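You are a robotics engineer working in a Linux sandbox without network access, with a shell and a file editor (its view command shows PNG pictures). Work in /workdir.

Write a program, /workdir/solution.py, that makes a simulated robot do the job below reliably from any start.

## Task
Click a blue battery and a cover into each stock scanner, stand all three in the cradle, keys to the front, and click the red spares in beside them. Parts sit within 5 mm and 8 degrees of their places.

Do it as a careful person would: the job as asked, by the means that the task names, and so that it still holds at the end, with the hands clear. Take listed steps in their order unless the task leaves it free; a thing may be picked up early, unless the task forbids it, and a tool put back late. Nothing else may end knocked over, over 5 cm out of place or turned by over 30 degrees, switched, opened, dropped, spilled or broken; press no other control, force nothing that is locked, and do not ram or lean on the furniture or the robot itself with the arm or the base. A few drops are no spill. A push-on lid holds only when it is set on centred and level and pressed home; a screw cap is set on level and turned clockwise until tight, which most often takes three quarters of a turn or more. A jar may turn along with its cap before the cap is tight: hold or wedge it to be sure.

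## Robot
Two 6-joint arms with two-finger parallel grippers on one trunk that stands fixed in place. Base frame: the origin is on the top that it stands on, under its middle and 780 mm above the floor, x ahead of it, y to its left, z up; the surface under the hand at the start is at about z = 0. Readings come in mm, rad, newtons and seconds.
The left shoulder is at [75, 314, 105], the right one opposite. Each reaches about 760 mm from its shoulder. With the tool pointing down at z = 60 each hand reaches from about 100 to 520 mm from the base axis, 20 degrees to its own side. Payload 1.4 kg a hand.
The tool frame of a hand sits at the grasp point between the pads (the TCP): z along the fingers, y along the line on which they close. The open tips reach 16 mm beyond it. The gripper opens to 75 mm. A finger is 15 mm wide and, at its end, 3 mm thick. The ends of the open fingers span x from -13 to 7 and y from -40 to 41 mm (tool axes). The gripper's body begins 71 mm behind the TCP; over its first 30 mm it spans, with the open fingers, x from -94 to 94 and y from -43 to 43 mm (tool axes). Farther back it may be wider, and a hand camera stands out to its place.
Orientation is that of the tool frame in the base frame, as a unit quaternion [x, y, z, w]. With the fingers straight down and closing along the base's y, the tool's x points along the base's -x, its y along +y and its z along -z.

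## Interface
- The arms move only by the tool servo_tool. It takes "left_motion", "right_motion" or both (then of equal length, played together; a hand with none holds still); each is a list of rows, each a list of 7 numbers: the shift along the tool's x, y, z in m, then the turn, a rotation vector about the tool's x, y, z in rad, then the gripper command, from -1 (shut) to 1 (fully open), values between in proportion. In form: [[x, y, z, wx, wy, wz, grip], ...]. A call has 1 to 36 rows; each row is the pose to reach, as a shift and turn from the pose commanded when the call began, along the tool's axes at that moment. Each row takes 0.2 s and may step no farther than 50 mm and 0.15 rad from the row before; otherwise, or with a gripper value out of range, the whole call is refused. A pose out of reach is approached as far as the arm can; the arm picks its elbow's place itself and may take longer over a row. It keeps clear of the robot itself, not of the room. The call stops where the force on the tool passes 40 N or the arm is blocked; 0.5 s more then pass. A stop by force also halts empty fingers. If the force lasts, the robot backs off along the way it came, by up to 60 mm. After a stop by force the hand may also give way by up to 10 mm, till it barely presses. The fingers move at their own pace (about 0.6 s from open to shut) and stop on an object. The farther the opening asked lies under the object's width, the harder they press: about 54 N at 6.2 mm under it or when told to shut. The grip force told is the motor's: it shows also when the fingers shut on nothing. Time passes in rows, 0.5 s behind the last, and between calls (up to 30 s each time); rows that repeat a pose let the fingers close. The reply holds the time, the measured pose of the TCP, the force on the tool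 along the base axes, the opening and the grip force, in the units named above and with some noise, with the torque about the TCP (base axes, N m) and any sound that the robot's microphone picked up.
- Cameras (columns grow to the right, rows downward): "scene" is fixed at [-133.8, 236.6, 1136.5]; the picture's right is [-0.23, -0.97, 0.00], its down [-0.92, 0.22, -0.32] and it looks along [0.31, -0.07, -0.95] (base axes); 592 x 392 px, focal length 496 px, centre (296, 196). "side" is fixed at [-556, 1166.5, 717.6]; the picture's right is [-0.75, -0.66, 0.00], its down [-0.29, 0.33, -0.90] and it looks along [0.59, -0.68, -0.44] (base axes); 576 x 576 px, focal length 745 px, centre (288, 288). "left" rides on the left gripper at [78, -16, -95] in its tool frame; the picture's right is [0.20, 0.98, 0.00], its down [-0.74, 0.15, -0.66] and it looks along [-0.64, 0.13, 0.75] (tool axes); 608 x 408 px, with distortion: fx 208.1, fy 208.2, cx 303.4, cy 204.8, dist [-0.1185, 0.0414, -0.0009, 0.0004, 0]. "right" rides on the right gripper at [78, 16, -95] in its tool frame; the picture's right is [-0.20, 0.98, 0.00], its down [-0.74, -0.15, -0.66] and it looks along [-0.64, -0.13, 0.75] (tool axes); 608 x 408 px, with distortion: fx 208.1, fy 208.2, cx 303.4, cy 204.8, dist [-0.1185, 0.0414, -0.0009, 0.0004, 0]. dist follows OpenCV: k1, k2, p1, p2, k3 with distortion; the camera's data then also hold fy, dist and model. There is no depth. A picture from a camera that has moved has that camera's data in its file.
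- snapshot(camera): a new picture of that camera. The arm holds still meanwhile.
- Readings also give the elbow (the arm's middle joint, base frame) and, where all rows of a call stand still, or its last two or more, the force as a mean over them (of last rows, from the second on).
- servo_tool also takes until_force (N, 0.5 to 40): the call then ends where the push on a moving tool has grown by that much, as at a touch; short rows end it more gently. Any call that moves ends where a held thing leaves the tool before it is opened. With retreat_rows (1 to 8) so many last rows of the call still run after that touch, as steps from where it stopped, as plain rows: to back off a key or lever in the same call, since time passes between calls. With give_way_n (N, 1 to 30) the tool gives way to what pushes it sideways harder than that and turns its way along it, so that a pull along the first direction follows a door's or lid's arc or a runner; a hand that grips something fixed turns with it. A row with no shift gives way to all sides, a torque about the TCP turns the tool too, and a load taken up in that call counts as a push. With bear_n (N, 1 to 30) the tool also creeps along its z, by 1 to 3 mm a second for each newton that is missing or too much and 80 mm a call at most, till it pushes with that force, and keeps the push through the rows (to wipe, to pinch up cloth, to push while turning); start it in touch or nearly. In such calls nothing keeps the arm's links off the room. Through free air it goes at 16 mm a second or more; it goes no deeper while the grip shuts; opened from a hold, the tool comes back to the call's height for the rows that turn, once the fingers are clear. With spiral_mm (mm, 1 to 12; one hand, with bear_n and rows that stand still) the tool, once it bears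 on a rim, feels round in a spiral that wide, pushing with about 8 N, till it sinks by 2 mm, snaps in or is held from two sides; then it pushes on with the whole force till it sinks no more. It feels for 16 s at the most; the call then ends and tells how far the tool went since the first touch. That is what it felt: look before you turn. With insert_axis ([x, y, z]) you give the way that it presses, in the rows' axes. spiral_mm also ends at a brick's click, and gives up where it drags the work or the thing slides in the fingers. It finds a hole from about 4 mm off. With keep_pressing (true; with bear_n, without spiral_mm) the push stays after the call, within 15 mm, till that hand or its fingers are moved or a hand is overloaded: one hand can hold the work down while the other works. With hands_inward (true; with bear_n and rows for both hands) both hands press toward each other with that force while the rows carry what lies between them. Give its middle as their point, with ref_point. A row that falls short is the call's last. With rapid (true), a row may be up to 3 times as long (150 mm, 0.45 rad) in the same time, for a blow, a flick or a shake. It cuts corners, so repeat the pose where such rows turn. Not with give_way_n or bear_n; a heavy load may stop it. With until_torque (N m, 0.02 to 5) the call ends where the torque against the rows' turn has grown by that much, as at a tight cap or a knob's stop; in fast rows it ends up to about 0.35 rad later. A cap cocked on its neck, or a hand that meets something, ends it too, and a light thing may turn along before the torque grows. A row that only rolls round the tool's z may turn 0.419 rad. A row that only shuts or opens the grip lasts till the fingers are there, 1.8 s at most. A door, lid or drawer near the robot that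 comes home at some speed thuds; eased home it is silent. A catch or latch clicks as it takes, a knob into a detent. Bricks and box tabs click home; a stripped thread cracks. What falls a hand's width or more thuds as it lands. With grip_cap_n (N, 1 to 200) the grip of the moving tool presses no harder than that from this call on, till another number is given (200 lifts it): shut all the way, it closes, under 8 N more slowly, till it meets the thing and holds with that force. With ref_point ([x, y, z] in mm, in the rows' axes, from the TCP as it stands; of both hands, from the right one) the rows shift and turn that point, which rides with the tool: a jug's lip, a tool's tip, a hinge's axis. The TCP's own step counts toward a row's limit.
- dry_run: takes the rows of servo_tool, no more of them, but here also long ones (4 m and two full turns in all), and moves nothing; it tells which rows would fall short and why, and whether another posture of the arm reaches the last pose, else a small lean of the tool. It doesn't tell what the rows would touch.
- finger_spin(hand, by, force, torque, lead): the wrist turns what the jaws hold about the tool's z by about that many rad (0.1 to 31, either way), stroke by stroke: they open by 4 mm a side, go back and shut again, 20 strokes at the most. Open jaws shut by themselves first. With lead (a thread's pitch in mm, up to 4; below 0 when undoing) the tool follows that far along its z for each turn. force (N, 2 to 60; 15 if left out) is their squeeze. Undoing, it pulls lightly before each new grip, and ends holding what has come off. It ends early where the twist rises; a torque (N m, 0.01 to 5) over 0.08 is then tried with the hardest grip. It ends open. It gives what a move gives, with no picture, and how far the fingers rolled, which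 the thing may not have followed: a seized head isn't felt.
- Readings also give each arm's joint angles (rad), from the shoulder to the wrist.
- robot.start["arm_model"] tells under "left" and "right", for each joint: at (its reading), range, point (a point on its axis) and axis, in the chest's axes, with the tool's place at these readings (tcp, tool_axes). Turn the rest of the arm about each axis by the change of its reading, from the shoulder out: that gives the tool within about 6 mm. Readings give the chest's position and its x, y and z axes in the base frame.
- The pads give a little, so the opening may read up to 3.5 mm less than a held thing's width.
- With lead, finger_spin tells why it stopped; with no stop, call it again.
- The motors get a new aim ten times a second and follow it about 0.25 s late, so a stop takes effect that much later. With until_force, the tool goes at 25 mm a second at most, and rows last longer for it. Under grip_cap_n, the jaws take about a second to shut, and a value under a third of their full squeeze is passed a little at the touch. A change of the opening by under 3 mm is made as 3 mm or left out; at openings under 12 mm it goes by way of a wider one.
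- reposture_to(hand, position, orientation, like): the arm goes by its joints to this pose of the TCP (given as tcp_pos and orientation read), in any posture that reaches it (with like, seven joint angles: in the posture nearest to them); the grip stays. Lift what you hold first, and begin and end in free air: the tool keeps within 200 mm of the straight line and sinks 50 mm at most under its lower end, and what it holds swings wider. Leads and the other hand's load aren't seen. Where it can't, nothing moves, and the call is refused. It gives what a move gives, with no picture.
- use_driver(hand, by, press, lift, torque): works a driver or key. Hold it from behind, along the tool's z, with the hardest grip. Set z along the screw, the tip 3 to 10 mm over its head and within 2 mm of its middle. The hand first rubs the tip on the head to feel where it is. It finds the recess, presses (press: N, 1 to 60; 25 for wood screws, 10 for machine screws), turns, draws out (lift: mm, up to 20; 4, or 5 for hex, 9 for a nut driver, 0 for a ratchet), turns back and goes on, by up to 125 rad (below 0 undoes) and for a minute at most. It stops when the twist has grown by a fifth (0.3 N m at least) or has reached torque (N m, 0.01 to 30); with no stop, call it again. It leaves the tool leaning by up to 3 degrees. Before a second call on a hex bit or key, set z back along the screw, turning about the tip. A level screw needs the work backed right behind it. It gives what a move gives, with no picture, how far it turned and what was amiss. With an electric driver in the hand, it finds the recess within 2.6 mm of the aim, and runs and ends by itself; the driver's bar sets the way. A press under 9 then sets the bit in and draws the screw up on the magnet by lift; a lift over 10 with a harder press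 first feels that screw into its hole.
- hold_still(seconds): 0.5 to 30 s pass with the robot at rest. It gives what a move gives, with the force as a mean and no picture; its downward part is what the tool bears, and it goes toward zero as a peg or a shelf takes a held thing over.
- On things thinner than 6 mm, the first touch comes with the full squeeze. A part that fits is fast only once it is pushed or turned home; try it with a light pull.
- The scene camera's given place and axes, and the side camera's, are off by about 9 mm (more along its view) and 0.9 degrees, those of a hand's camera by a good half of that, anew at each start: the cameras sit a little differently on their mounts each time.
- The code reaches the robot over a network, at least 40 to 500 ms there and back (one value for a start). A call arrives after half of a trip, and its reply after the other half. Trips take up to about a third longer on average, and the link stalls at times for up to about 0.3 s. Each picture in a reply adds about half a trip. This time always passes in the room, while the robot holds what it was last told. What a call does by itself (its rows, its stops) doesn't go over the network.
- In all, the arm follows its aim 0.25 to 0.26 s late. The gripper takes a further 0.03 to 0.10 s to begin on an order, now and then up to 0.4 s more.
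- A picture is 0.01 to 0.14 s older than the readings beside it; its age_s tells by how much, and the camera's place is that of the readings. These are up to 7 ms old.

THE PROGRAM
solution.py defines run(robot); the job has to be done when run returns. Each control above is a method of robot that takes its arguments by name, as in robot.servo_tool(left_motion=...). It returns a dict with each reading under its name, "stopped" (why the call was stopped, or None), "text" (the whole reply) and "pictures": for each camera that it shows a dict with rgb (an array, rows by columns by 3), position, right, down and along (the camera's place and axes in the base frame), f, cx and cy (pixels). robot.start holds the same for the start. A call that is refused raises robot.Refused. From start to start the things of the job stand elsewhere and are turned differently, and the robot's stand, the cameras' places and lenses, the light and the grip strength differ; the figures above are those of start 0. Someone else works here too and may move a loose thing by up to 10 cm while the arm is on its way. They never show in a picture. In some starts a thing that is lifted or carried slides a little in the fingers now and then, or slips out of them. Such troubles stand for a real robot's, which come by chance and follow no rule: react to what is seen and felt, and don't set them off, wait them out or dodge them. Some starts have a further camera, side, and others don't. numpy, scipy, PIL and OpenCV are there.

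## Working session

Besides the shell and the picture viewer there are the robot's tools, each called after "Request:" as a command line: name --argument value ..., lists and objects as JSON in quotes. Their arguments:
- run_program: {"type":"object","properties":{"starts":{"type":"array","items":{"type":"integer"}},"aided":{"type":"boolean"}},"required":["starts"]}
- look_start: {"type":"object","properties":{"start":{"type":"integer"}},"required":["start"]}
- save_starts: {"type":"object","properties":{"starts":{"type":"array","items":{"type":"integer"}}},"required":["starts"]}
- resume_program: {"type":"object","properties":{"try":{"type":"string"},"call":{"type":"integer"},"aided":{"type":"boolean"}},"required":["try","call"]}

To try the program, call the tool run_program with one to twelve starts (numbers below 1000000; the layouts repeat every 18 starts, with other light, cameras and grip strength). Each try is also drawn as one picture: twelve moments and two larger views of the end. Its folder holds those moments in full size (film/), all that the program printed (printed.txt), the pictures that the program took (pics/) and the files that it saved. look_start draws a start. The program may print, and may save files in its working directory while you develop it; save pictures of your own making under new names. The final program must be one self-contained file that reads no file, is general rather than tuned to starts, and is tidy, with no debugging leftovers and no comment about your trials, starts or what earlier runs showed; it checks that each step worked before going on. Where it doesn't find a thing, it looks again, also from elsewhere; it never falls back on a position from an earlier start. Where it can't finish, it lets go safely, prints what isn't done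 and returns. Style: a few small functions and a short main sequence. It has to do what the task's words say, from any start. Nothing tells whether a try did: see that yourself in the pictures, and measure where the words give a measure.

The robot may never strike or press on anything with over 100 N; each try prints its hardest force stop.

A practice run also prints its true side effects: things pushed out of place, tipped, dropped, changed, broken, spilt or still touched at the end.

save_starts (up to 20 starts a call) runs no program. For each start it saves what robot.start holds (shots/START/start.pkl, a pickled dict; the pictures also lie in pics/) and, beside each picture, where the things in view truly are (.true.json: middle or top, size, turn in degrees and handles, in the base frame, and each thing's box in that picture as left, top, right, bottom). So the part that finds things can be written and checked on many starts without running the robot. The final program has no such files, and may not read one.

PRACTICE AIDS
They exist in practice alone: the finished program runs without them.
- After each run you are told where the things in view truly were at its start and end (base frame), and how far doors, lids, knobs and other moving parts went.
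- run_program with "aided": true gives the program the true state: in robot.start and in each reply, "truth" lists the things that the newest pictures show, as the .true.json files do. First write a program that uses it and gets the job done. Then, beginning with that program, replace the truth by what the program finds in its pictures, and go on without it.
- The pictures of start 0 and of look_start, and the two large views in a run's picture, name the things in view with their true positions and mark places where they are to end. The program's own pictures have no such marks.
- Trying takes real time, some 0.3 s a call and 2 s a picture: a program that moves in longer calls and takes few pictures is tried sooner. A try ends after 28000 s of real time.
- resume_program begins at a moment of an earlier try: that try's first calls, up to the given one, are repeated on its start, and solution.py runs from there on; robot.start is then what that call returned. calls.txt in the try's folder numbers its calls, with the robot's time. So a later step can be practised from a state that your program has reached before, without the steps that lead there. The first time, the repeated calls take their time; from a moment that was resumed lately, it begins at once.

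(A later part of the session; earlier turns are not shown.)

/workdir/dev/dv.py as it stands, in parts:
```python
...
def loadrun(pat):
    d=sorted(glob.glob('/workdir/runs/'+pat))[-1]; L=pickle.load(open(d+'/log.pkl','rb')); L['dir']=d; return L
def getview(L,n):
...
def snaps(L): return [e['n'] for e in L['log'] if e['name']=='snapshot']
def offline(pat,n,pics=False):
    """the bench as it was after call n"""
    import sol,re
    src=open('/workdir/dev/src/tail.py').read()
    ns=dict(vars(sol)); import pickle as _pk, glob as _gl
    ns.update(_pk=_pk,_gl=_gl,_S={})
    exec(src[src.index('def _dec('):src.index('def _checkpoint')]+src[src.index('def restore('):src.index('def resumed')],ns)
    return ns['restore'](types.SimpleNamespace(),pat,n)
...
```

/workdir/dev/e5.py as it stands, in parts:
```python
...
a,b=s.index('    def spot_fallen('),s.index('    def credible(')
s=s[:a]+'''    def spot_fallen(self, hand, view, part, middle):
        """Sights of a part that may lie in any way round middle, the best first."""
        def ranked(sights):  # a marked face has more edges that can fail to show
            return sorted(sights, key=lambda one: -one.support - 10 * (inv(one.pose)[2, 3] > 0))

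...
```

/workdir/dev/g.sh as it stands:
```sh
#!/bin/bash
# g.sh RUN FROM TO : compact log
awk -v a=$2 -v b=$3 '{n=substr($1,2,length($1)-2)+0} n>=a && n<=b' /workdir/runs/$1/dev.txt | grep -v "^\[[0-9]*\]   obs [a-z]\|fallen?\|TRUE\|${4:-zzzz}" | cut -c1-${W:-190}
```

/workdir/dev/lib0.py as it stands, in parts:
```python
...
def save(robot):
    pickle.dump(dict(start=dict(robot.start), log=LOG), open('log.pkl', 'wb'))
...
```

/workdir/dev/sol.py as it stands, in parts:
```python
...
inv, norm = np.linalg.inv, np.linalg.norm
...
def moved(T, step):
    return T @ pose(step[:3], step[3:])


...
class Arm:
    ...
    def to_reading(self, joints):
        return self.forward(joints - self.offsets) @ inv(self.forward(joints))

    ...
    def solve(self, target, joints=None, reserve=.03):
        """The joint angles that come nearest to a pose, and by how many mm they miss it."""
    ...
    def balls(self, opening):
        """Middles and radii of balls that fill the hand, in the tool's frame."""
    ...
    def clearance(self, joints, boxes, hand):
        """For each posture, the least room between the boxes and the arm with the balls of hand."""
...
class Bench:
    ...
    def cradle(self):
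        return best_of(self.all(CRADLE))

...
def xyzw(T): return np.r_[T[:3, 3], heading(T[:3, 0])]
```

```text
truly, at the end (base frame, mm): stock scanner middle [246.0, 331.0, 95.0], turned -90.0 degrees; stock scanner middle [250.0, 256.0, 95.0], turned -90.0 degrees; stock scanner middle [246.0, 405.0, 95.0], turned -90.0 degrees; scanner battery middle [260.0, 331.0, 107.0], turned 90.0 degrees; scanner battery middle [260.0, 405.0, 107.0], turned 90.0 degrees; scanner battery middle [265.0, 256.0, 106.0], turned 90.0 degrees; spare battery middle [243.0, 120.0, 30.0], turned 90.0 degrees; spare battery middle [243.0, 182.0, 30.0], turned -90.0 degrees; battery cover middle [262.0, 331.0, 107.0], turned 90.0 degrees; battery cover middle [267.0, 256.0, 106.0], turned 90.0 degrees; battery cover middle [262.0, 405.0, 107.0], turned 90.0 degrees; rubber stamp middle [250.0, -320.0, 39.0], turned -90.0 degrees; block of goods-in forms middle [265.0, -460.0, 5.0], turned -90.0 degrees; scanner cradle middle [243.0, 270.0, 30.0], turned -90.0 degrees; price checker switch middle [610.0, -338.0, 210.0], slid to 0.0 (shut 0.0, open 14.0); price checker middle [612.0, -345.0, 104.0], turned -90.0 degrees
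truly, parts that move: ticket printer switch slides from 0 (shut) to 14 (open) mm: 0 at the start, 0 to 0 on the way, 0 at the end; price checker switch slides from 0 (shut) to 14 (open) mm: 0 at the start, 0 to 0 on the way, 0 at the end; flip lid turns from 0 (shut) to 165 (open) degrees: -0 at the start, -0 to -0 on the way, 0 at the end; kitchen scale tare button slides from 0 (shut) to 2 (open) mm: -0 at the start, -0 to -0 on the way, -0 at the end
fit: the blue battery is not in the fingers
blue battery [ 226. -245.] on 0 True 6
blue battery [ 205. -160.] on 2 True 6
blue battery [ 303. -160.] on 1 True 6
cover [ 382. -245.] on 0 False 30
cover [ 382. -245.] on 1 False 30
cover [ 382. -246.] on 2 True 6
cover [ 472. -246.] on 1 False 30
cover [ 472. -246.] on 0 True 6
cover [ 470. -164.] on 1 True 14
red spare [ 304. -240.] on 3 True 22
red spare [ 384. -160.] on 3 True 14
All done.

start 52: the program ran to its end; ended at 1022 s after 655 calls; force stops 0; side effects: none; picture: runs/028_start52/film.png
truly, at the start (base frame, mm): stock scanner middle [425.0, 535.0, 21.0], turned -88.0 degrees; stock scanner middle [423.0, 635.0, 21.0], turned -93.0 degrees; stock scanner middle [226.0, 572.0, 21.0], turned -37.0 degrees; scanner battery middle [217.0, -160.0, 15.0], turned -87.0 degrees; scanner battery middle [219.0, -240.0, 15.0], turned -94.0 degrees; scanner battery middle [299.0, -160.0, 15.0], turned -88.0 degrees; spare battery middle [301.0, -240.0, 18.0], turned -92.0 degrees; spare battery middle [381.0, -160.0, 18.0], turned -85.0 degrees; battery cover middle [381.0, -245.0, 17.0], turned -90.0 degrees; battery cover middle [467.0, -162.0, 17.0], turned -90.0 degrees; battery cover middle [469.0, -245.0, 17.0], turned -90.0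 degrees; rubber stamp middle [250.0, -320.0, 39.0], turned -90.0 degrees; price checker middle [612.0, -345.0, 104.0], turned -90.0 degrees; price checker switch middle [610.0, -338.0, 210.0], slid to 0.0 (shut 0.0, open 14.0); block of goods-in forms middle [265.0, -460.0, 5.0], turned -90.0 degrees; scanner cradle middle [243.0, 270.0, 30.0], turned -90.0 degrees
truly, at the end (base frame, mm): stock scanner middle [250.0, 256.0, 95.0], turned -90.0 degrees; stock scanner middle [245.0, 330.0, 95.0], turned -90.0 degrees; stock scanner middle [250.0, 405.0, 95.0], turned -90.0 degrees; scanner battery middle [259.0, 330.0, 107.0], turned 90.0 degrees; scanner battery middle [265.0, 256.0, 106.0], turned 90.0 degrees; scanner battery middle [265.0, 405.0, 106.0], turned 90.0 degrees; spare battery middle [243.0, 120.0, 30.0], turned 90.0 degrees; spare battery middle [243.0, 182.0, 30.0], turned -90.0 degrees; battery cover middle [267.0, 256.0, 106.0], turned 90.0 degrees; battery cover middle [261.0, 330.0, 107.0], turned 90.0 degrees; battery cover middle [267.0, 405.0, 106.0], turned 90.0 degrees; rubber stamp middle [250.0, -320.0, 39.0], turned -90.0 degrees; block of goods-in forms middle [265.0, -460.0, 5.0], turned -90.0 degrees; scanner cradle middle [243.0, 270.0, 30.0], turned -90.0 degrees; price checker switch middle [610.0, -338.0, 210.0], slid to 0.0 (shut 0.0, open 14.0); lab beaker middle [395.0, 725.0, 48.0], turned -180.0 degrees
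truly, parts that move: price checker switch slides from 0 (shut) to 14 (open) mm: 0 at the start, 0 to 0 on the way, 0 at the end; ticket printer switch slides from 0 (shut) to 14 (open) mm: 0 at the start, 0 to 0 on the way, 0 at the end; kitchen scale tare button slides from 0 (shut) to 2 (open) mm: -0 at the start, -0 to -0 on the way, -0 at the end; flip lid turns from 0 (shut) to 165 (open) degrees: 0 at the start, 0 to 0 on the way, 0 at the end; flip lid turns from 0 (shut) to 165 (open) degrees: 0 at the start, 0 to 0 on the way, 0 at the end; flip lid turns from 0 (shut) to 165 (open) degrees: 0 at the start, 0 to 0 on the way, 0 at the end; top drawer unit drawer slides from 0 (shut) to 455 (open) mm: 0 at the start, 0 to 0 on the way, 0 at the end
blue battery [ 237. -243.] on 1 False 30
blue battery [ 236. -243.] on 2 True 6
blue battery [ 234. -162.] on 1 True 14
blue battery [ 316. -161.] on 0 True 6
cover [ 399. -242.] on 0 False 30
cover [ 399. -242.] on 2 True 14
cover [ 488. -242.] on 0 True 22
cover [ 485. -159.] on 1 True 14
red spare [ 322. -241.] on 3 True 14
red spare [ 399. -156.] on 3 True 6
All done.

start 53: the program ran to its end; ended at 1022 s after 588 calls; force stops 0; side effects: none; picture: runs/028_start53/film.png
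truly, at the start (base frame, mm): stock scanner middle [425.0, 535.0, 21.0], turned -88.0 degrees; stock scanner middle [423.0, 635.0, 21.0], turned -93.0 degrees; stock scanner middle [204.0, 595.0, 21.0], turned -78.0 degrees; scanner battery middle [217.0, -160.0, 15.0], turned -87.0 degrees; scanner battery middle [218.0, -226.0, 15.0], turned 166.0 degrees; scanner battery middle [299.0, -160.0, 15.0], turned -88.0 degrees; spare battery middle [301.0, -240.0, 18.0], turned -92.0 degrees; spare battery middle [381.0, -160.0, 18.0], turned -85.0 degrees; battery cover middle [381.0, -245.0, 17.0], turned -90.0 degrees; battery cover middle [467.0, -162.0, 17.0], turned -90.0 degrees; battery cover middle [469.0, -245.0, 17.0], turned -90.0 degrees; rubber stamp middle [250.0, -320.0, 39.0], turned -90.0 degrees; price checker middle [612.0, -345.0, 104.0], turned -90.0 degrees; block of goods-in forms middle [265.0, -460.0, 5.0], turned -90.0 degrees; scanner cradle middle [243.0, 270.0, 30.0], turned -90.0 degrees; ticket printer switch middle [525.0, -524.0, 103.0], slid to 0.0 (shut 0.0, open 14.0)
truly, at the end (base frame, mm): stock scanner middle [249.0, 330.0, 95.0], turned -90.0 degrees; stock scanner middle [250.0, 256.0, 95.0], turned -90.0 degrees; stock scanner middle [246.0, 404.0, 95.0], turned -90.0 degrees; scanner battery middle [264.0, 330.0, 107.0], turned 90.0 degrees; scanner battery middle [260.0, 404.0, 107.0], turned -90.0 degrees; scanner battery middle [266.0, 256.0, 106.0], turned 90.0 degrees; spare battery middle [243.0, 120.0, 30.0], turned 90.0 degrees; spare battery middle [243.0, 182.0, 30.0], turned -90.0 degrees; battery cover middle [266.0, 330.0, 106.0], turned 90.0 degrees; battery cover middle [268.0, 256.0, 106.0], turned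 90.0 degrees; battery cover middle [262.0, 404.0, 107.0], turned 90.0 degrees; rubber stamp middle [250.0, -320.0, 39.0], turned -90.0 degrees; block of goods-in forms middle [265.0, -460.0, 5.0], turned -90.0 degrees; scanner cradle middle [243.0, 270.0, 30.0], turned -90.0 degrees; price checker switch middle [610.0, -338.0, 210.0], slid to 0.0 (shut 0.0, open 14.0); price checker middle [612.0, -345.0, 104.0], turned -90.0 degrees
truly, parts that move: ticket printer switch slides from 0 (shut) to 14 (open) mm: 0 at the start, 0 to 0 on the way, 0 at the end; price checker switch slides from 0 (shut) to 14 (open) mm: 0 at the start, 0 to 0 on the way, 0 at the end; flip lid turns from 0 (shut) to 165 (open) degrees: 0 at the start, 0 to 0 on the way, 0 at the end; flip lid turns from 0 (shut) to 165 (open) degrees: 0 at the start, 0 to 0 on the way, 0 at the end; kitchen scale tare button slides from 0 (shut) to 2 (open) mm: -0 at the start, -0 to -0 on the way, -0 at the end; flip lid turns from 0 (shut) to 165 (open) degrees: 0 at the start, 0 to 0 on the way, 0 at the end; flip lid turns from 0 (shut) to 165 (open) degrees: 0 at the start, 0 to 0 on the way, 0 at the end
blue battery [ 210. -225.] on 0 True 14
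blue battery [ 212. -162.] on 2 True 14
blue battery [ 291. -165.] on 1 True 6
cover [ 367. -252.] on 1 False 30
cover [ 367. -251.] on 2 True 14
cover [ 459. -254.] on 0 True 14
cover [ 456. -170.] on 1 True 6
red spare [ 291. -244.] on 3 True 22
red spare [ 372. -166.] on 3 True 22
All done.
```

```bash
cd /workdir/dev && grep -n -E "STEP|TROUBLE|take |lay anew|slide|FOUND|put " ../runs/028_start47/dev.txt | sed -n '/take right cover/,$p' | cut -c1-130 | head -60
```

```text
198:[219] take right cover [  0.   0.  24.   0. 180.   0.] 59.0
274:[304] STEP fit
275:[304] take right cover [  0.    0.   24.5   0.  170.    0. ] 59.000000000000014
305:[340] STEP fit
306:[340] take right cover [   0.    0.   24. -180.    0.    0.] 59.00000000000001
322:[365] TROUBLE the right arm was stopped: stopped in row 2 (right hand): the force on the tool passed its limit at 49 N (the re
323:[366] STEP fit
331:[375] TROUBLE the right arm was stopped: stopped in row 2 (right hand): the arm was blocked (hand on something outside); the c
332:[376] STEP fit
340:[384] TROUBLE the right arm was stopped: stopped in row 2 (right hand): the force on the tool passed its limit at 44 N (the re
343:[393] put [391.  -14.1   7.4 150. ] [  0.   0. 100.] [ 2.3 -4.9 -7.9 -0.9 -0.5 -0.2]
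346:[396] STEP fit
347:[396] take right cover [   0.    0.   24. -180.    0.    0.] 59.00000000000001
363:[419] TROUBLE the right arm was stopped: stopped in row 3 (right hand): the force on the tool passed its limit at 52 N (the re
364:[420] STEP fit
372:[429] TROUBLE the right arm was stopped: stopped in row 3 (right hand): the force on the tool passed its limit at 46 N (the re
373:[430] STEP fit
381:[439] TROUBLE the right arm was stopped: stopped in row 3 (right hand): the force on the tool passed its limit at 43 N (the re
384:[444] put [ 216.  -151.     7.4  -60. ] [  0.   0. 100.] [ 0.5 -0.2 -0.5 -0.1 -0.2  0.1]
387:[447] STEP fit
388:[447] take right cover [  0.   0.  25.   0. 160.   0.] 58.999999999999986
412:[477] STEP stand
413:[477] take right scanner with cover [  15.    0.   18. -180.    0.    0.] 65.00000000000003
420:[493] TROUBLE the fingers do not get round the scanner with cover
421:[494] STEP stand
422:[494] take right scanner with cover [  15.    0.   18. -180.    0.    0.] 65.00000000000003
429:[510] TROUBLE the fingers do not get round the scanner with cover
430:[511] STEP stand
431:[511] take right scanner with cover [  15.    0.   18. -180.    0.    0.] 65.00000000000003
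438:[527] TROUBLE the fingers do not get round the scanner with cover
439:[528] STEP stand
440:[528] take right scanner with cover [  15.    0.   18. -180.    0.    0.] 65.00000000000003
447:[544] TROUBLE the fingers do not get round the scanner with cover
448:[545] STEP stand
449:[545] take right scanner with cover [  15.    0.   18. -180.    0.    0.] 65.00000000000003
456:[561] TROUBLE the fingers do not get round the scanner with cover
457:[562] STEP stand
458:[562] take right scanner with cover [  15.    0.   18. -180.    0.    0.] 65.00000000000003
465:[578] TROUBLE the fingers do not get round the scanner with cover
466:[579] STEP stand
467:[579] take right scanner with cover [  15.    0.   18. -180.    0.    0.] 65.00000000000003
474:[595] TROUBLE the fingers do not get round the scanner with cover
475:[596] STEP stand
476:[596] take right scanner with cover [  15.    0.   18. -180.    0.    0.] 65.00000000000003
483:[612] TROUBLE the fingers do not get round the scanner with cover
484:[613] STEP stand
485:[613] take right scanner with cover [  15.    0.   18. -180.    0.    0.] 65.00000000000003
492:[629] TROUBLE the fingers do not get round the scanner with cover
493:[630] STEP stand
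494:[630] take right scanner with cover [  15.    0.   18. -180.    0.    0.] 65.00000000000003
501:[646] TROUBLE the fingers do not get round the scanner with cover
502:[647] STEP stand
503:[647] take right scanner with cover [  15.    0.   18. -180.    0.    0.] 65.00000000000003
510:[663] TROUBLE the fingers do not get round the scanner with cover
511:[664] STEP stand
512:[664] take right scanner with cover [  15.    0.   18. -180.    0.    0.] 65.00000000000003
519:[680] TROUBLE the fingers do not get round the scanner with cover
520:[680] STEP clear_away
```

View /workdir/runs/028_start47/film.png

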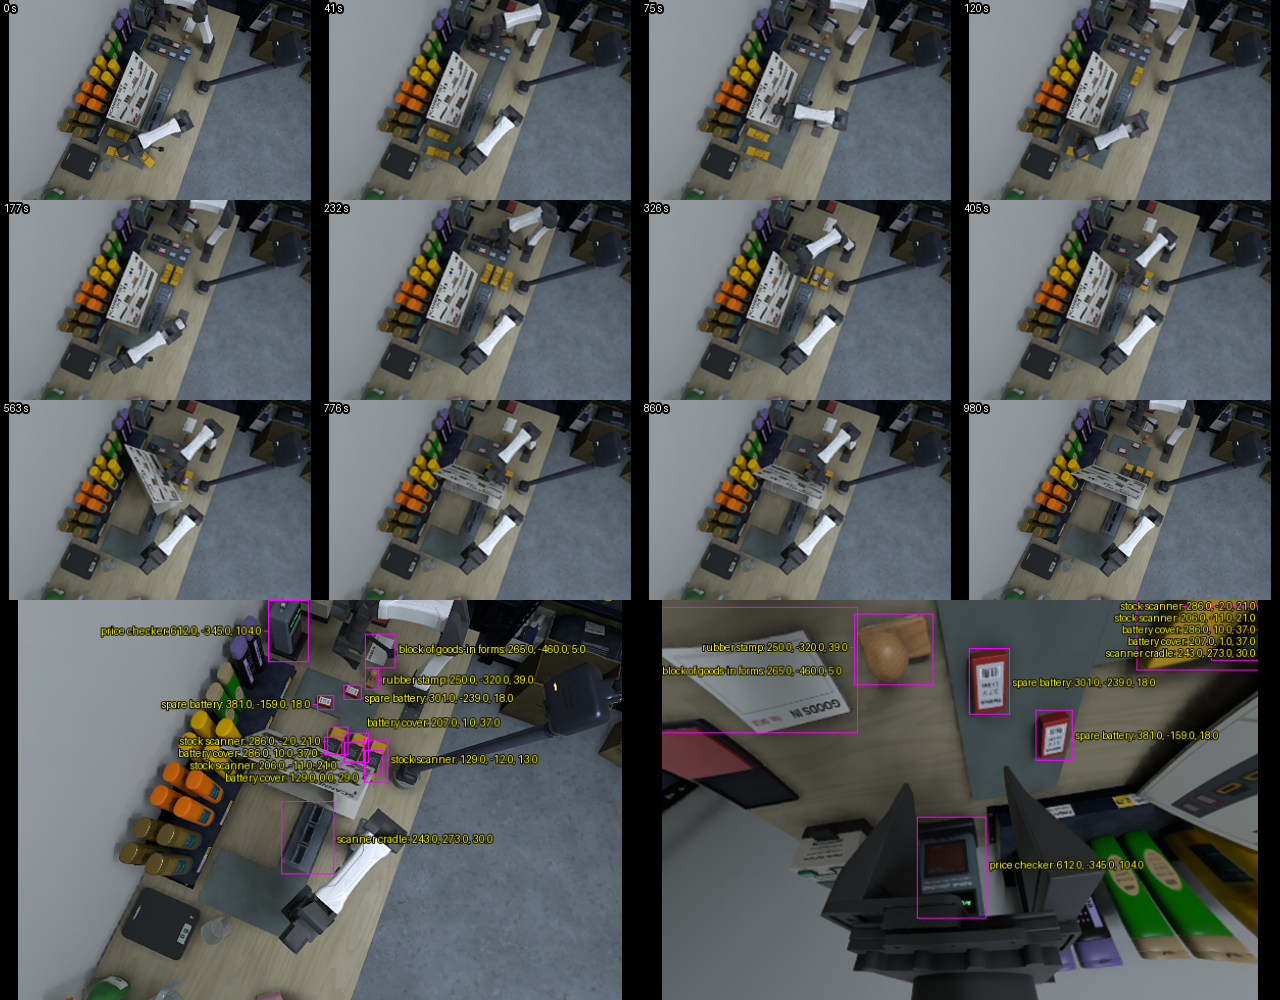

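```bash
cd /workdir/dev && export PYTHONPATH=.:$PYTHONPATH && cat t52.py; W=150 ./g.sh 028_start47 338 366 | head -40; python3 - <<'EOF'
from dv import *
L=loadrun('028_start47')
for e in L['log']:
    if e['name']=='servo_tool' and 300<e['n']<366 and len(e['kw'].get('right_motion',[]))>8: print(e['n'],round(e['r']['time_s']),len(e['kw']['right_motion']),e['r']['right_tcp_pos'],e['r']['right_ft_force'])
b=offline('028_start47',340); print(xyzw(b.frame),xyzw(b.cradle.pose),[(p.kind.name,xyzw(p.pose).round().tolist()) for p in b.parts if p.kind.is_scanner])
EOF
```

```text
# sheet of snapshots: t52.py RUN:n RUN:n ...
from dv import *
import sys
ims=[]
for a in sys.argv[1:]:
    r,n=a.split(':'); L=loadrun(r); n=max(k for k in snaps(L) if k<=int(n)); v=getview(L,n)
    fits=[e for e in L['log'] if e['name']=='fit' and e['n']==n and e['kind']]
    items=[(globals()[e['kind']].looks[e['look']],e['T']) for e in sorted(fits,key=lambda e:-e['share'])[:1]]
    im=overlay(v,items,s=1,gain=1.6,raw=np.float32(v.raw)); cv2.putText(im,'%s:%d'%(r,n),(5,18),0,.55,(255,255,0),1); ims.append(im)
while len(ims)%2: ims.append(ims[0]*0)
Image.fromarray(np.vstack([np.hstack(ims[k:k+2]) for k in range(0,len(ims),2)])).save('/tmp/a.png')
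[340] STEP fit
[340] take right cover [   0.    0.   24. -180.    0.    0.] 59.00000000000001
[343] locate cover 1.00 122
[346] track cover 1.00
[350]     right t=606 {'until_force': 12} p [471.1, -156.7, 32.3] F [0.8, 1.4, -0.3] w 59.8 | 
[351] grasp cover 0 [-0.8  0.2 -0.1 -0.4 -0.1 -0. ]
[353] inhand cover 0.99 100 [ 0.2  0.2  0.2  0.6 -0.4 -0.3] 1.00 102 [ 0.3  0.2  0.3  0.9 -0.6 -0.4]
[355] inhand cover 0.99 100 [ 0.2  0.2  0.2  0.7 -0.5 -0.4] 0.99 100 [ 0.3  0.3  0.2  1.1 -0.8 -0.4]
[357] inhand cover 0.77 84 [ 0.2  0.1  0.3  0.2 -0.5 -0.2] 0.81 86 [ 0.4  0.2  0.4  0.5 -0.9 -0.4]
[357] locate scanner with battery 0.78 69
[363] inhand cover 0.77 72 [ 0.2  0.2  0.3  0.4 -0.5 -0.2] 0.84 72 [ 1.  -0.4  2.  -0.6 -2.3  0.6]
[363] track scanner with battery 0.71
[365]     right t=624 {} p [110.7, 19.9, 81.8] F [-3.7, -3.5, 8.0] w 46.7 | stopped in row 2 (right hand): the force on the tool passed its limit at 4
[365] TROUBLE the right arm was stopped: stopped in row 2 (right hand): the force on the tool passed its limit at 49 N (the readings are from after th
[366] STEP fit
301 525 12 [275.2, 31.0, 51.8] [0.0, 0.8, 22.5]
305 535 28 [473.5, -238.8, 76.7] [-1.0, -0.6, -0.7]
319 552 28 [204.2, 23.5, 143.6] [-0.4, -1.1, -0.9]
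335 569 12 [200.9, 27.2, 60.0] [-0.2, 0.1, 14.3]
337 588 12 [202.1, 27.2, 58.3] [-2.8, -0.3, 20.5]
341 598 28 [464.8, -153.2, 74.2] [-1.1, -0.6, 0.3]
356 616 28 [120.9, 30.3, 134.9] [-0.4, -0.4, -1.0]
[256.04 268.95   7.43  -0.01] [257.25 263.81   5.47  -1.52] [('scanner with battery', [129.0, -7.0, 2.0, -92.0]), ('scanner with cover', [207.0, -15.0, 9.0, -92.0]), ('scanner with cover', [284.0, -13.0, 11.0, -92.0])]
```

```bash
cd /workdir/dev && export PYTHONPATH=.:$PYTHONPATH && rm -f /tmp/a.png; ls ../runs/028_start47/film; python3 - <<'EOF'
from dv import *
L=loadrun('028_start47'); T={e['n']:e['r']['time_s'] for e in L['log'] if e['name']=='servo_tool'}
ns=[n for n in snaps(L) if 200<n<345]
ims=[]
for n in ns[::max(1,len(ns)//12)][:12]:
    v=getview(L,n); im=np.clip(v.raw*1.5,0,255).astype(np.uint8); im=cv2.resize(im,None,fx=.75,fy=.75); cv2.putText(im,'%d t%d'%(n,T[n-1]),(5,20),0,.6,(255,0,0),2); ims.append(im)
Image.fromarray(np.vstack([np.hstack(ims[k:k+4]) for k in range(0,12,4)])).save('/tmp/a.png')
EOF
W=130 ./g.sh 028_start47 195 305 'inhand|track|spiral|pressed|bear_n' | head -50
```

```text
00_0s.png
01_41s.png
02_75s.png
03_120s.png
04_177s.png
05_232s.png
06_326s.png
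07_405s.png
08_563s.png
09_776s.png
10_860s.png
11_980s.png
[195] inhand blue battery 0.93 56 [-0.1 -0.4 -0.5  0.  -0.2 -0.1] 0.96 58 [-0.2 -0.5 -0.4 -0.3 -0.1 -0.2]
[195] track empty scanner 0.97
[201] inhand blue battery 0.90 48 [-0.2 -0.3 -0.1  0.5 -0.3 -0.4] 0.87 44 [-0.3 -0.2  0.1  0.8 -0.2 -0.2]
[201] track empty scanner 0.80
[207] inhand blue battery 0.74 41 [-0.1 -0.3 -0.4  0.5 -0.1 -0.2] 0.71 37 [-0.5 -0.2  0.1  0.8  0.2 -0.3]
[207] track empty scanner 0.98
[212] over [ 1.  -0.8  8.9 -0.1 -0.2 -0. ]
[213]     right t=345 {'until_force': 6} p [275.8, 30.6, 59.2] F [-1.7, -1.1, -1.4] w 33.0 | stopped in row 3 (right hand): TOUCH
[213] touch [-0.1  0.4  0.6 -0.4 -0.1  0.1]
[214]     right t=348 {'bear_n': 14} p [275.9, 30.2, 56.5] F [0.2, 3.0, 13.6] w 33.0 | 
[214] pressed [-0.5  0.3 -2.2 -0.7 -0.1  0.1]
[215]     right t=365 {'bear_n': 10, 'spiral_mm': 3} p [277.0, 30.8, 56.5] F [-1.7, -1.7, 7.9] w 33.0 | the right tool went since 
[215] spiral [-0.5 -0.7 -1.7 -0.2  1.4 -0.9]
[216]     right t=368 {'bear_n': 22} p [276.8, 30.1, 53.7] F [-1.4, 1.2, 22.2] w 33.0 | heard: snap
[216] pressed [-1.2 -0.7 -4.5 -0.6  1.3 -0.5]
[219] STEP fit
[219] take right cover [  0.   0.  24.   0. 180.   0.] 59.0
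[222] locate cover 0.97 116
[224] track cover 0.95
[226]     right t=382 {'until_force': 12} p [385.2, -243.8, 29.2] F [-0.5, 0.8, 0.9] w 59.2 | 
[227] grasp cover 0 [-0.1  0.2  0.7  0.   0.3  0.3]
[229] inhand cover 0.89 86 [-1.1 -0.3  0.2 -0.7 -0.4 -0.9] 0.89 86 [-1.5 -0.2  0.6 -0.6 -0.3 -0.9]
[231] inhand cover 0.91 88 [-1.  -0.2  0.  -0.5 -0.6 -0.8] 0.91 88 [-1.3 -0.3  0.5 -0.9 -0.4 -1.1]
[233] inhand cover 0.88 94 [-0.8 -0.4 -0.1 -0.8 -0.4 -1.1] 0.85 92 [-1.3 -0.7  0.4 -1.6  0.  -1.5]
[233] locate scanner with battery 0.78 64
[236] inhand cover 0.81 84 [-0.7 -0.3 -0.5 -0.5  0.  -1. ] 0.85 88 [-1.5 -0.3  0.3 -0.7  0.6 -1.1]
[236] track scanner with battery 0.68
[240] inhand cover 0.72 49 [-0.2 -0.2  0.2 -0.3  0.  -0.7] 0.73 72 [-1.7 -0.2  0.6 -0.4  0.8 -0.8]
[240] track scanner with battery 0.96
[243] inhand cover 0.77 56 [-0.5 -0.4 -0.3 -0.7 -0.6 -1.1] 0.77 60 [-1.5 -0.4  0.7 -0.7 -0.1 -1. ]
[243] track scanner with battery 1.00
[248] over [-0.3  0.4  7.7  0.2  0.1  0.1]
[249]     right t=409 {'until_force': 6} p [199.7, 27.8, 56.0] F [-0.1, -1.5, -1.2] w 46.7 | stopped in row 2 (right hand): TOUCH
[249] touch [ 0.2 -0.2 -1.  -0.3 -0.2  0. ]
[250]     right t=412 {'bear_n': 14} p [200.3, 27.7, 53.8] F [-0.8, 1.1, 13.4] w 46.7 | 
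[250] pressed [ 0.1 -0.9 -3.3 -0.8 -0.3 -0.1]
[251]     right t=428 {'bear_n': 10, 'spiral_mm': 3} p [198.8, 28.1, 54.9] F [0.5, 1.5, 9.8] w 46.7 | the right tool went since th
[251] spiral [ 0.5  0.3 -2.2 -1.1 -0.3  0.3]
[252]     right t=432 {'bear_n': 22} p [198.9, 27.2, 52.4] F [0.5, 1.6, 22.2] w 46.7 | 
[252] pressed [-0.5  0.1 -4.7 -1.4 -0.1 -0.3]
[253]     right t=434 {'bear_n': 30} p [198.0, 25.4, 49.0] F [2.1, 2.3, 29.9] w 46.7 | 
[253] pressed [-2.4  1.1 -7.9 -1.3  0.2 -0.3]
[257] inhand cover 0.85 90 [-0.8 -0.1 -0.3 -0.4  0.  -0.7] 0.96 98 [-1.4 -0.4  0.3 -0.9  0.5 -1.1]
[257] locate scanner with battery 0.78 62
[262] inhand cover 0.72 49 [-0.1 -0.4  0.2 -0.5  0.  -1. ] 0.73 80 [-1.7 -0.5  0.6 -0.9  0.8 -1.2]
[262] track scanner with battery 0.71
[268] inhand cover 0.68 47 [-0.1 -0.4  0.1 -0.4  0.1 -0.9] 0.69 70 [-2.1 -0.1  1.  -0.2  1.1 -0.5]
[268] track scanner with battery 1.00
[271] inhand cover 0.77 70 [-0.5 -0.5 -0.6 -0.8 -0.  -1.2] 0.81 80 [-2.  -0.4  0.9 -0.8  1.  -1. ]
[271] track scanner with battery 1.00
```

View /tmp/a.png

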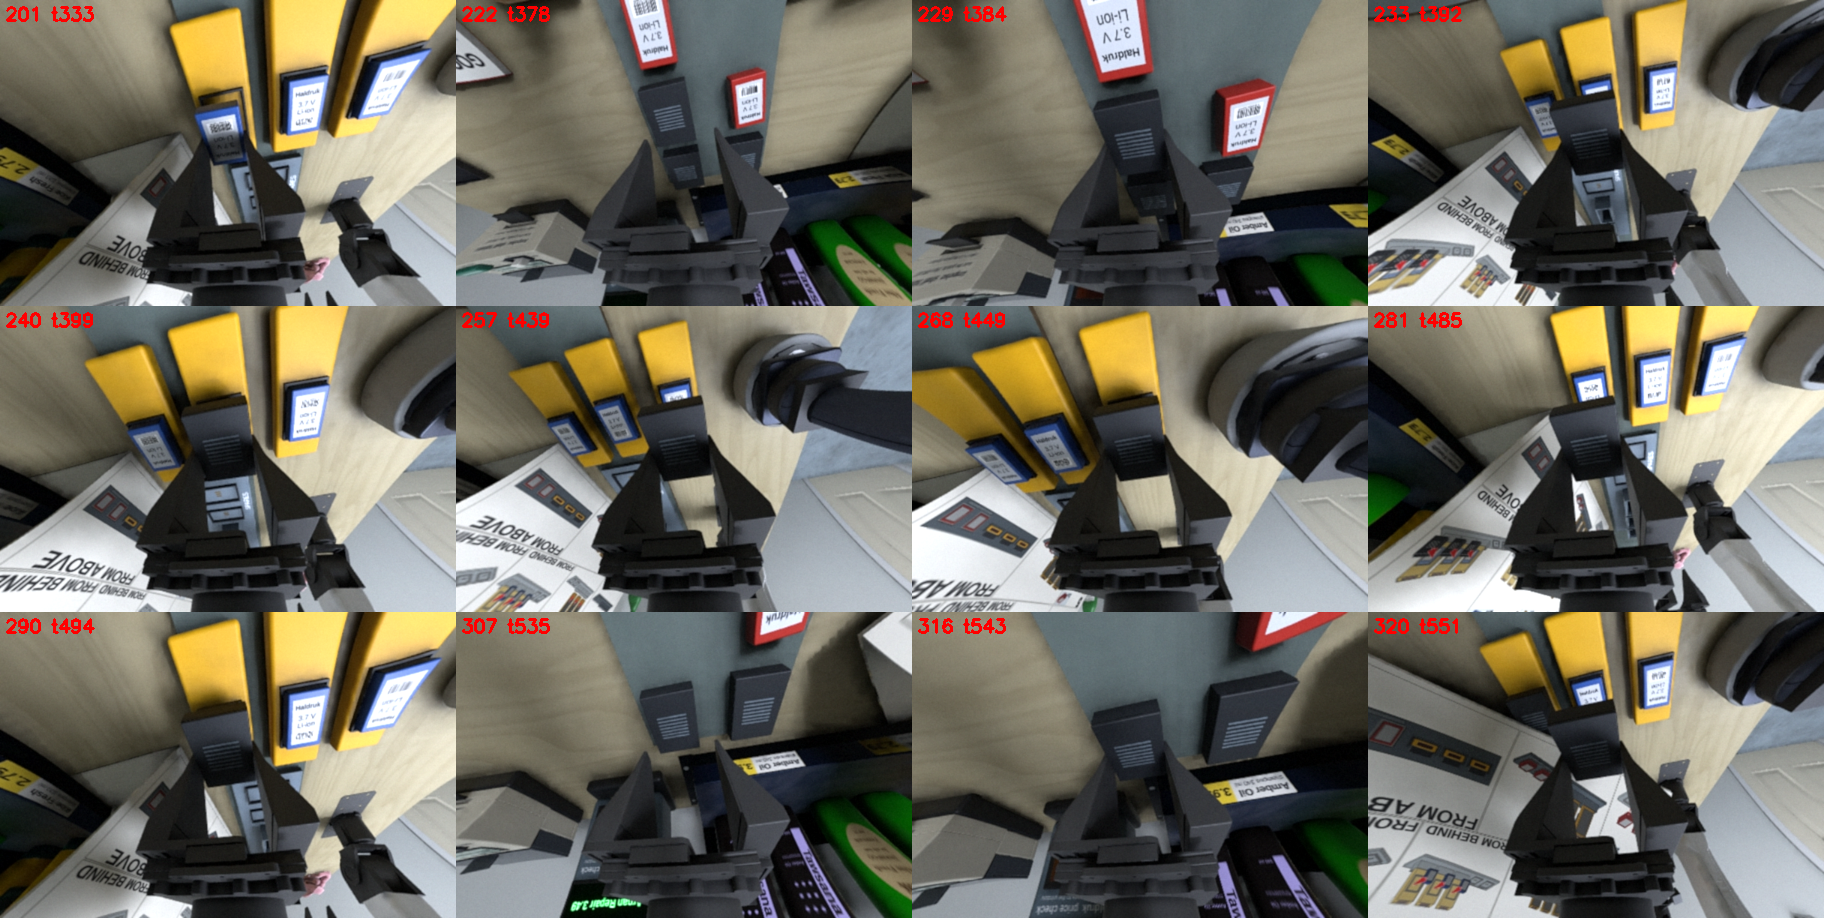

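```bash
cd /workdir/dev && export PYTHONPATH=.:$PYTHONPATH && rm -f /tmp/a.png; python3 - <<'EOF'
from dv import *
L=loadrun('028_start47')
ims=[np.array(Image.open(L['dir']+'/film/'+f).convert('RGB')) for f in ('07_405s.png','08_563s.png','09_776s.png','11_980s.png')]
print(ims[0].shape)
ims=[cv2.resize(im,None,fx=1.5,fy=1.5,interpolation=cv2.INTER_CUBIC) for im in ims]
Image.fromarray(np.vstack([np.hstack(ims[:2]),np.hstack(ims[2:])])).save('/tmp/a.png')
for e in L['log']:
    if e['name']=='servo_tool' and 289<e['n']<322 and 'right_motion' in e['kw']:
        b=offline('028_start47',e['n']-1); h=b.right; card=b.walls[-1]; T0=h.reading; j=h.joints; cl=[]
        for row in e['kw']['right_motion']:
            T=moved(T0,np.array(row[:6])*(1e3,1e3,1e3,1,1,1)); j=h.solve(inv(h.to_reading(j))@T,j)[0]; cl.append(h.clearance(j,[card],h.balls(60)))
        print(e['n'],round(e['r']['time_s']),len(cl),'clear %.0f at %d'%(min(cl),np.argmin(cl)),e['r']['right_tcp_pos'],e['r']['right_ft_force'],e['r'].get('heard',''))
EOF
```

```text
(400, 640, 3)
291 495 2 clear 55 at 1 [277.9, 29.9, 68.2] [-0.2, -2.3, -0.5] 
292 496 2 clear 55 at 1 [276.8, 30.0, 66.0] [-0.1, 0.4, -0.5] 
293 497 2 clear 55 at 0 [275.8, 30.0, 65.5] [0.6, 0.0, -0.2] 
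294 498 2 clear 55 at 0 [277.0, 30.3, 67.4] [-0.8, 0.2, -0.4] 
295 499 2 clear 55 at 1 [276.3, 29.4, 65.6] [0.4, 0.1, -0.9] 
297 501 2 clear 56 at 1 [276.1, 29.5, 65.3] [0.5, 0.7, 0.4] 
298 502 2 clear 49 at 1 [276.2, 30.3, 56.2] [-0.5, -1.0, 0.6] 
299 505 12 clear 51 at 0 [276.9, 29.6, 54.0] [-0.4, 0.4, 13.4] 
300 522 4 clear 50 at 0 [275.9, 31.3, 54.7] [0.8, 1.0, 8.6] 
301 525 12 clear 50 at 0 [275.2, 31.0, 51.8] [0.0, 0.8, 22.5] snap
302 526 2 clear 54 at 0 [275.4, 31.4, 53.9] [-0.6, -2.8, 5.2] 
303 527 1 clear 50 at 0 [274.6, 36.5, 52.1] [-0.1, -1.2, 0.8] 
304 528 5 clear 53 at 0 [274.8, 36.2, 98.2] [-0.7, -0.6, -0.8] 
305 535 28 clear 28 at 7 [473.5, -238.8, 76.7] [-1.0, -0.6, -0.7] 
306 536 1 clear 151 at 0 [473.5, -238.8, 76.7] [0.5, 0.1, -0.6] 
308 537 3 clear 156 at 0 [474.4, -243.9, 59.8] [1.0, 0.6, -0.1] 
310 538 2 clear 162 at 1 [474.1, -244.7, 57.3] [0.7, -0.5, -0.2] 
311 539 2 clear 162 at 1 [474.9, -244.3, 56.4] [-1.1, -0.1, -0.6] 
312 540 3 clear 166 at 0 [474.5, -244.1, 36.0] [-0.3, 0.4, 0.2] 
313 541 2 clear 170 at 0 [474.9, -244.2, 34.0] [0.5, 0.1, -0.1] 
314 542 2 clear 170 at 1 [474.9, -243.9, 35.8] [1.1, -0.6, -0.2] 
315 544 1 clear 170 at 0 [475.2, -243.6, 35.9] [-0.6, 0.1, -0.4] 
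317 546 4 clear 157 at 3 [474.5, -243.9, 69.8] [-0.1, -0.4, -0.5] 
319 552 28 clear 75 at 13 [204.2, 23.5, 143.6] [-0.4, -1.1, -0.9] 
321 554 4 clear 114 at 0 [202.5, 25.4, 105.8] [-0.2, 1.2, 0.0] 
```

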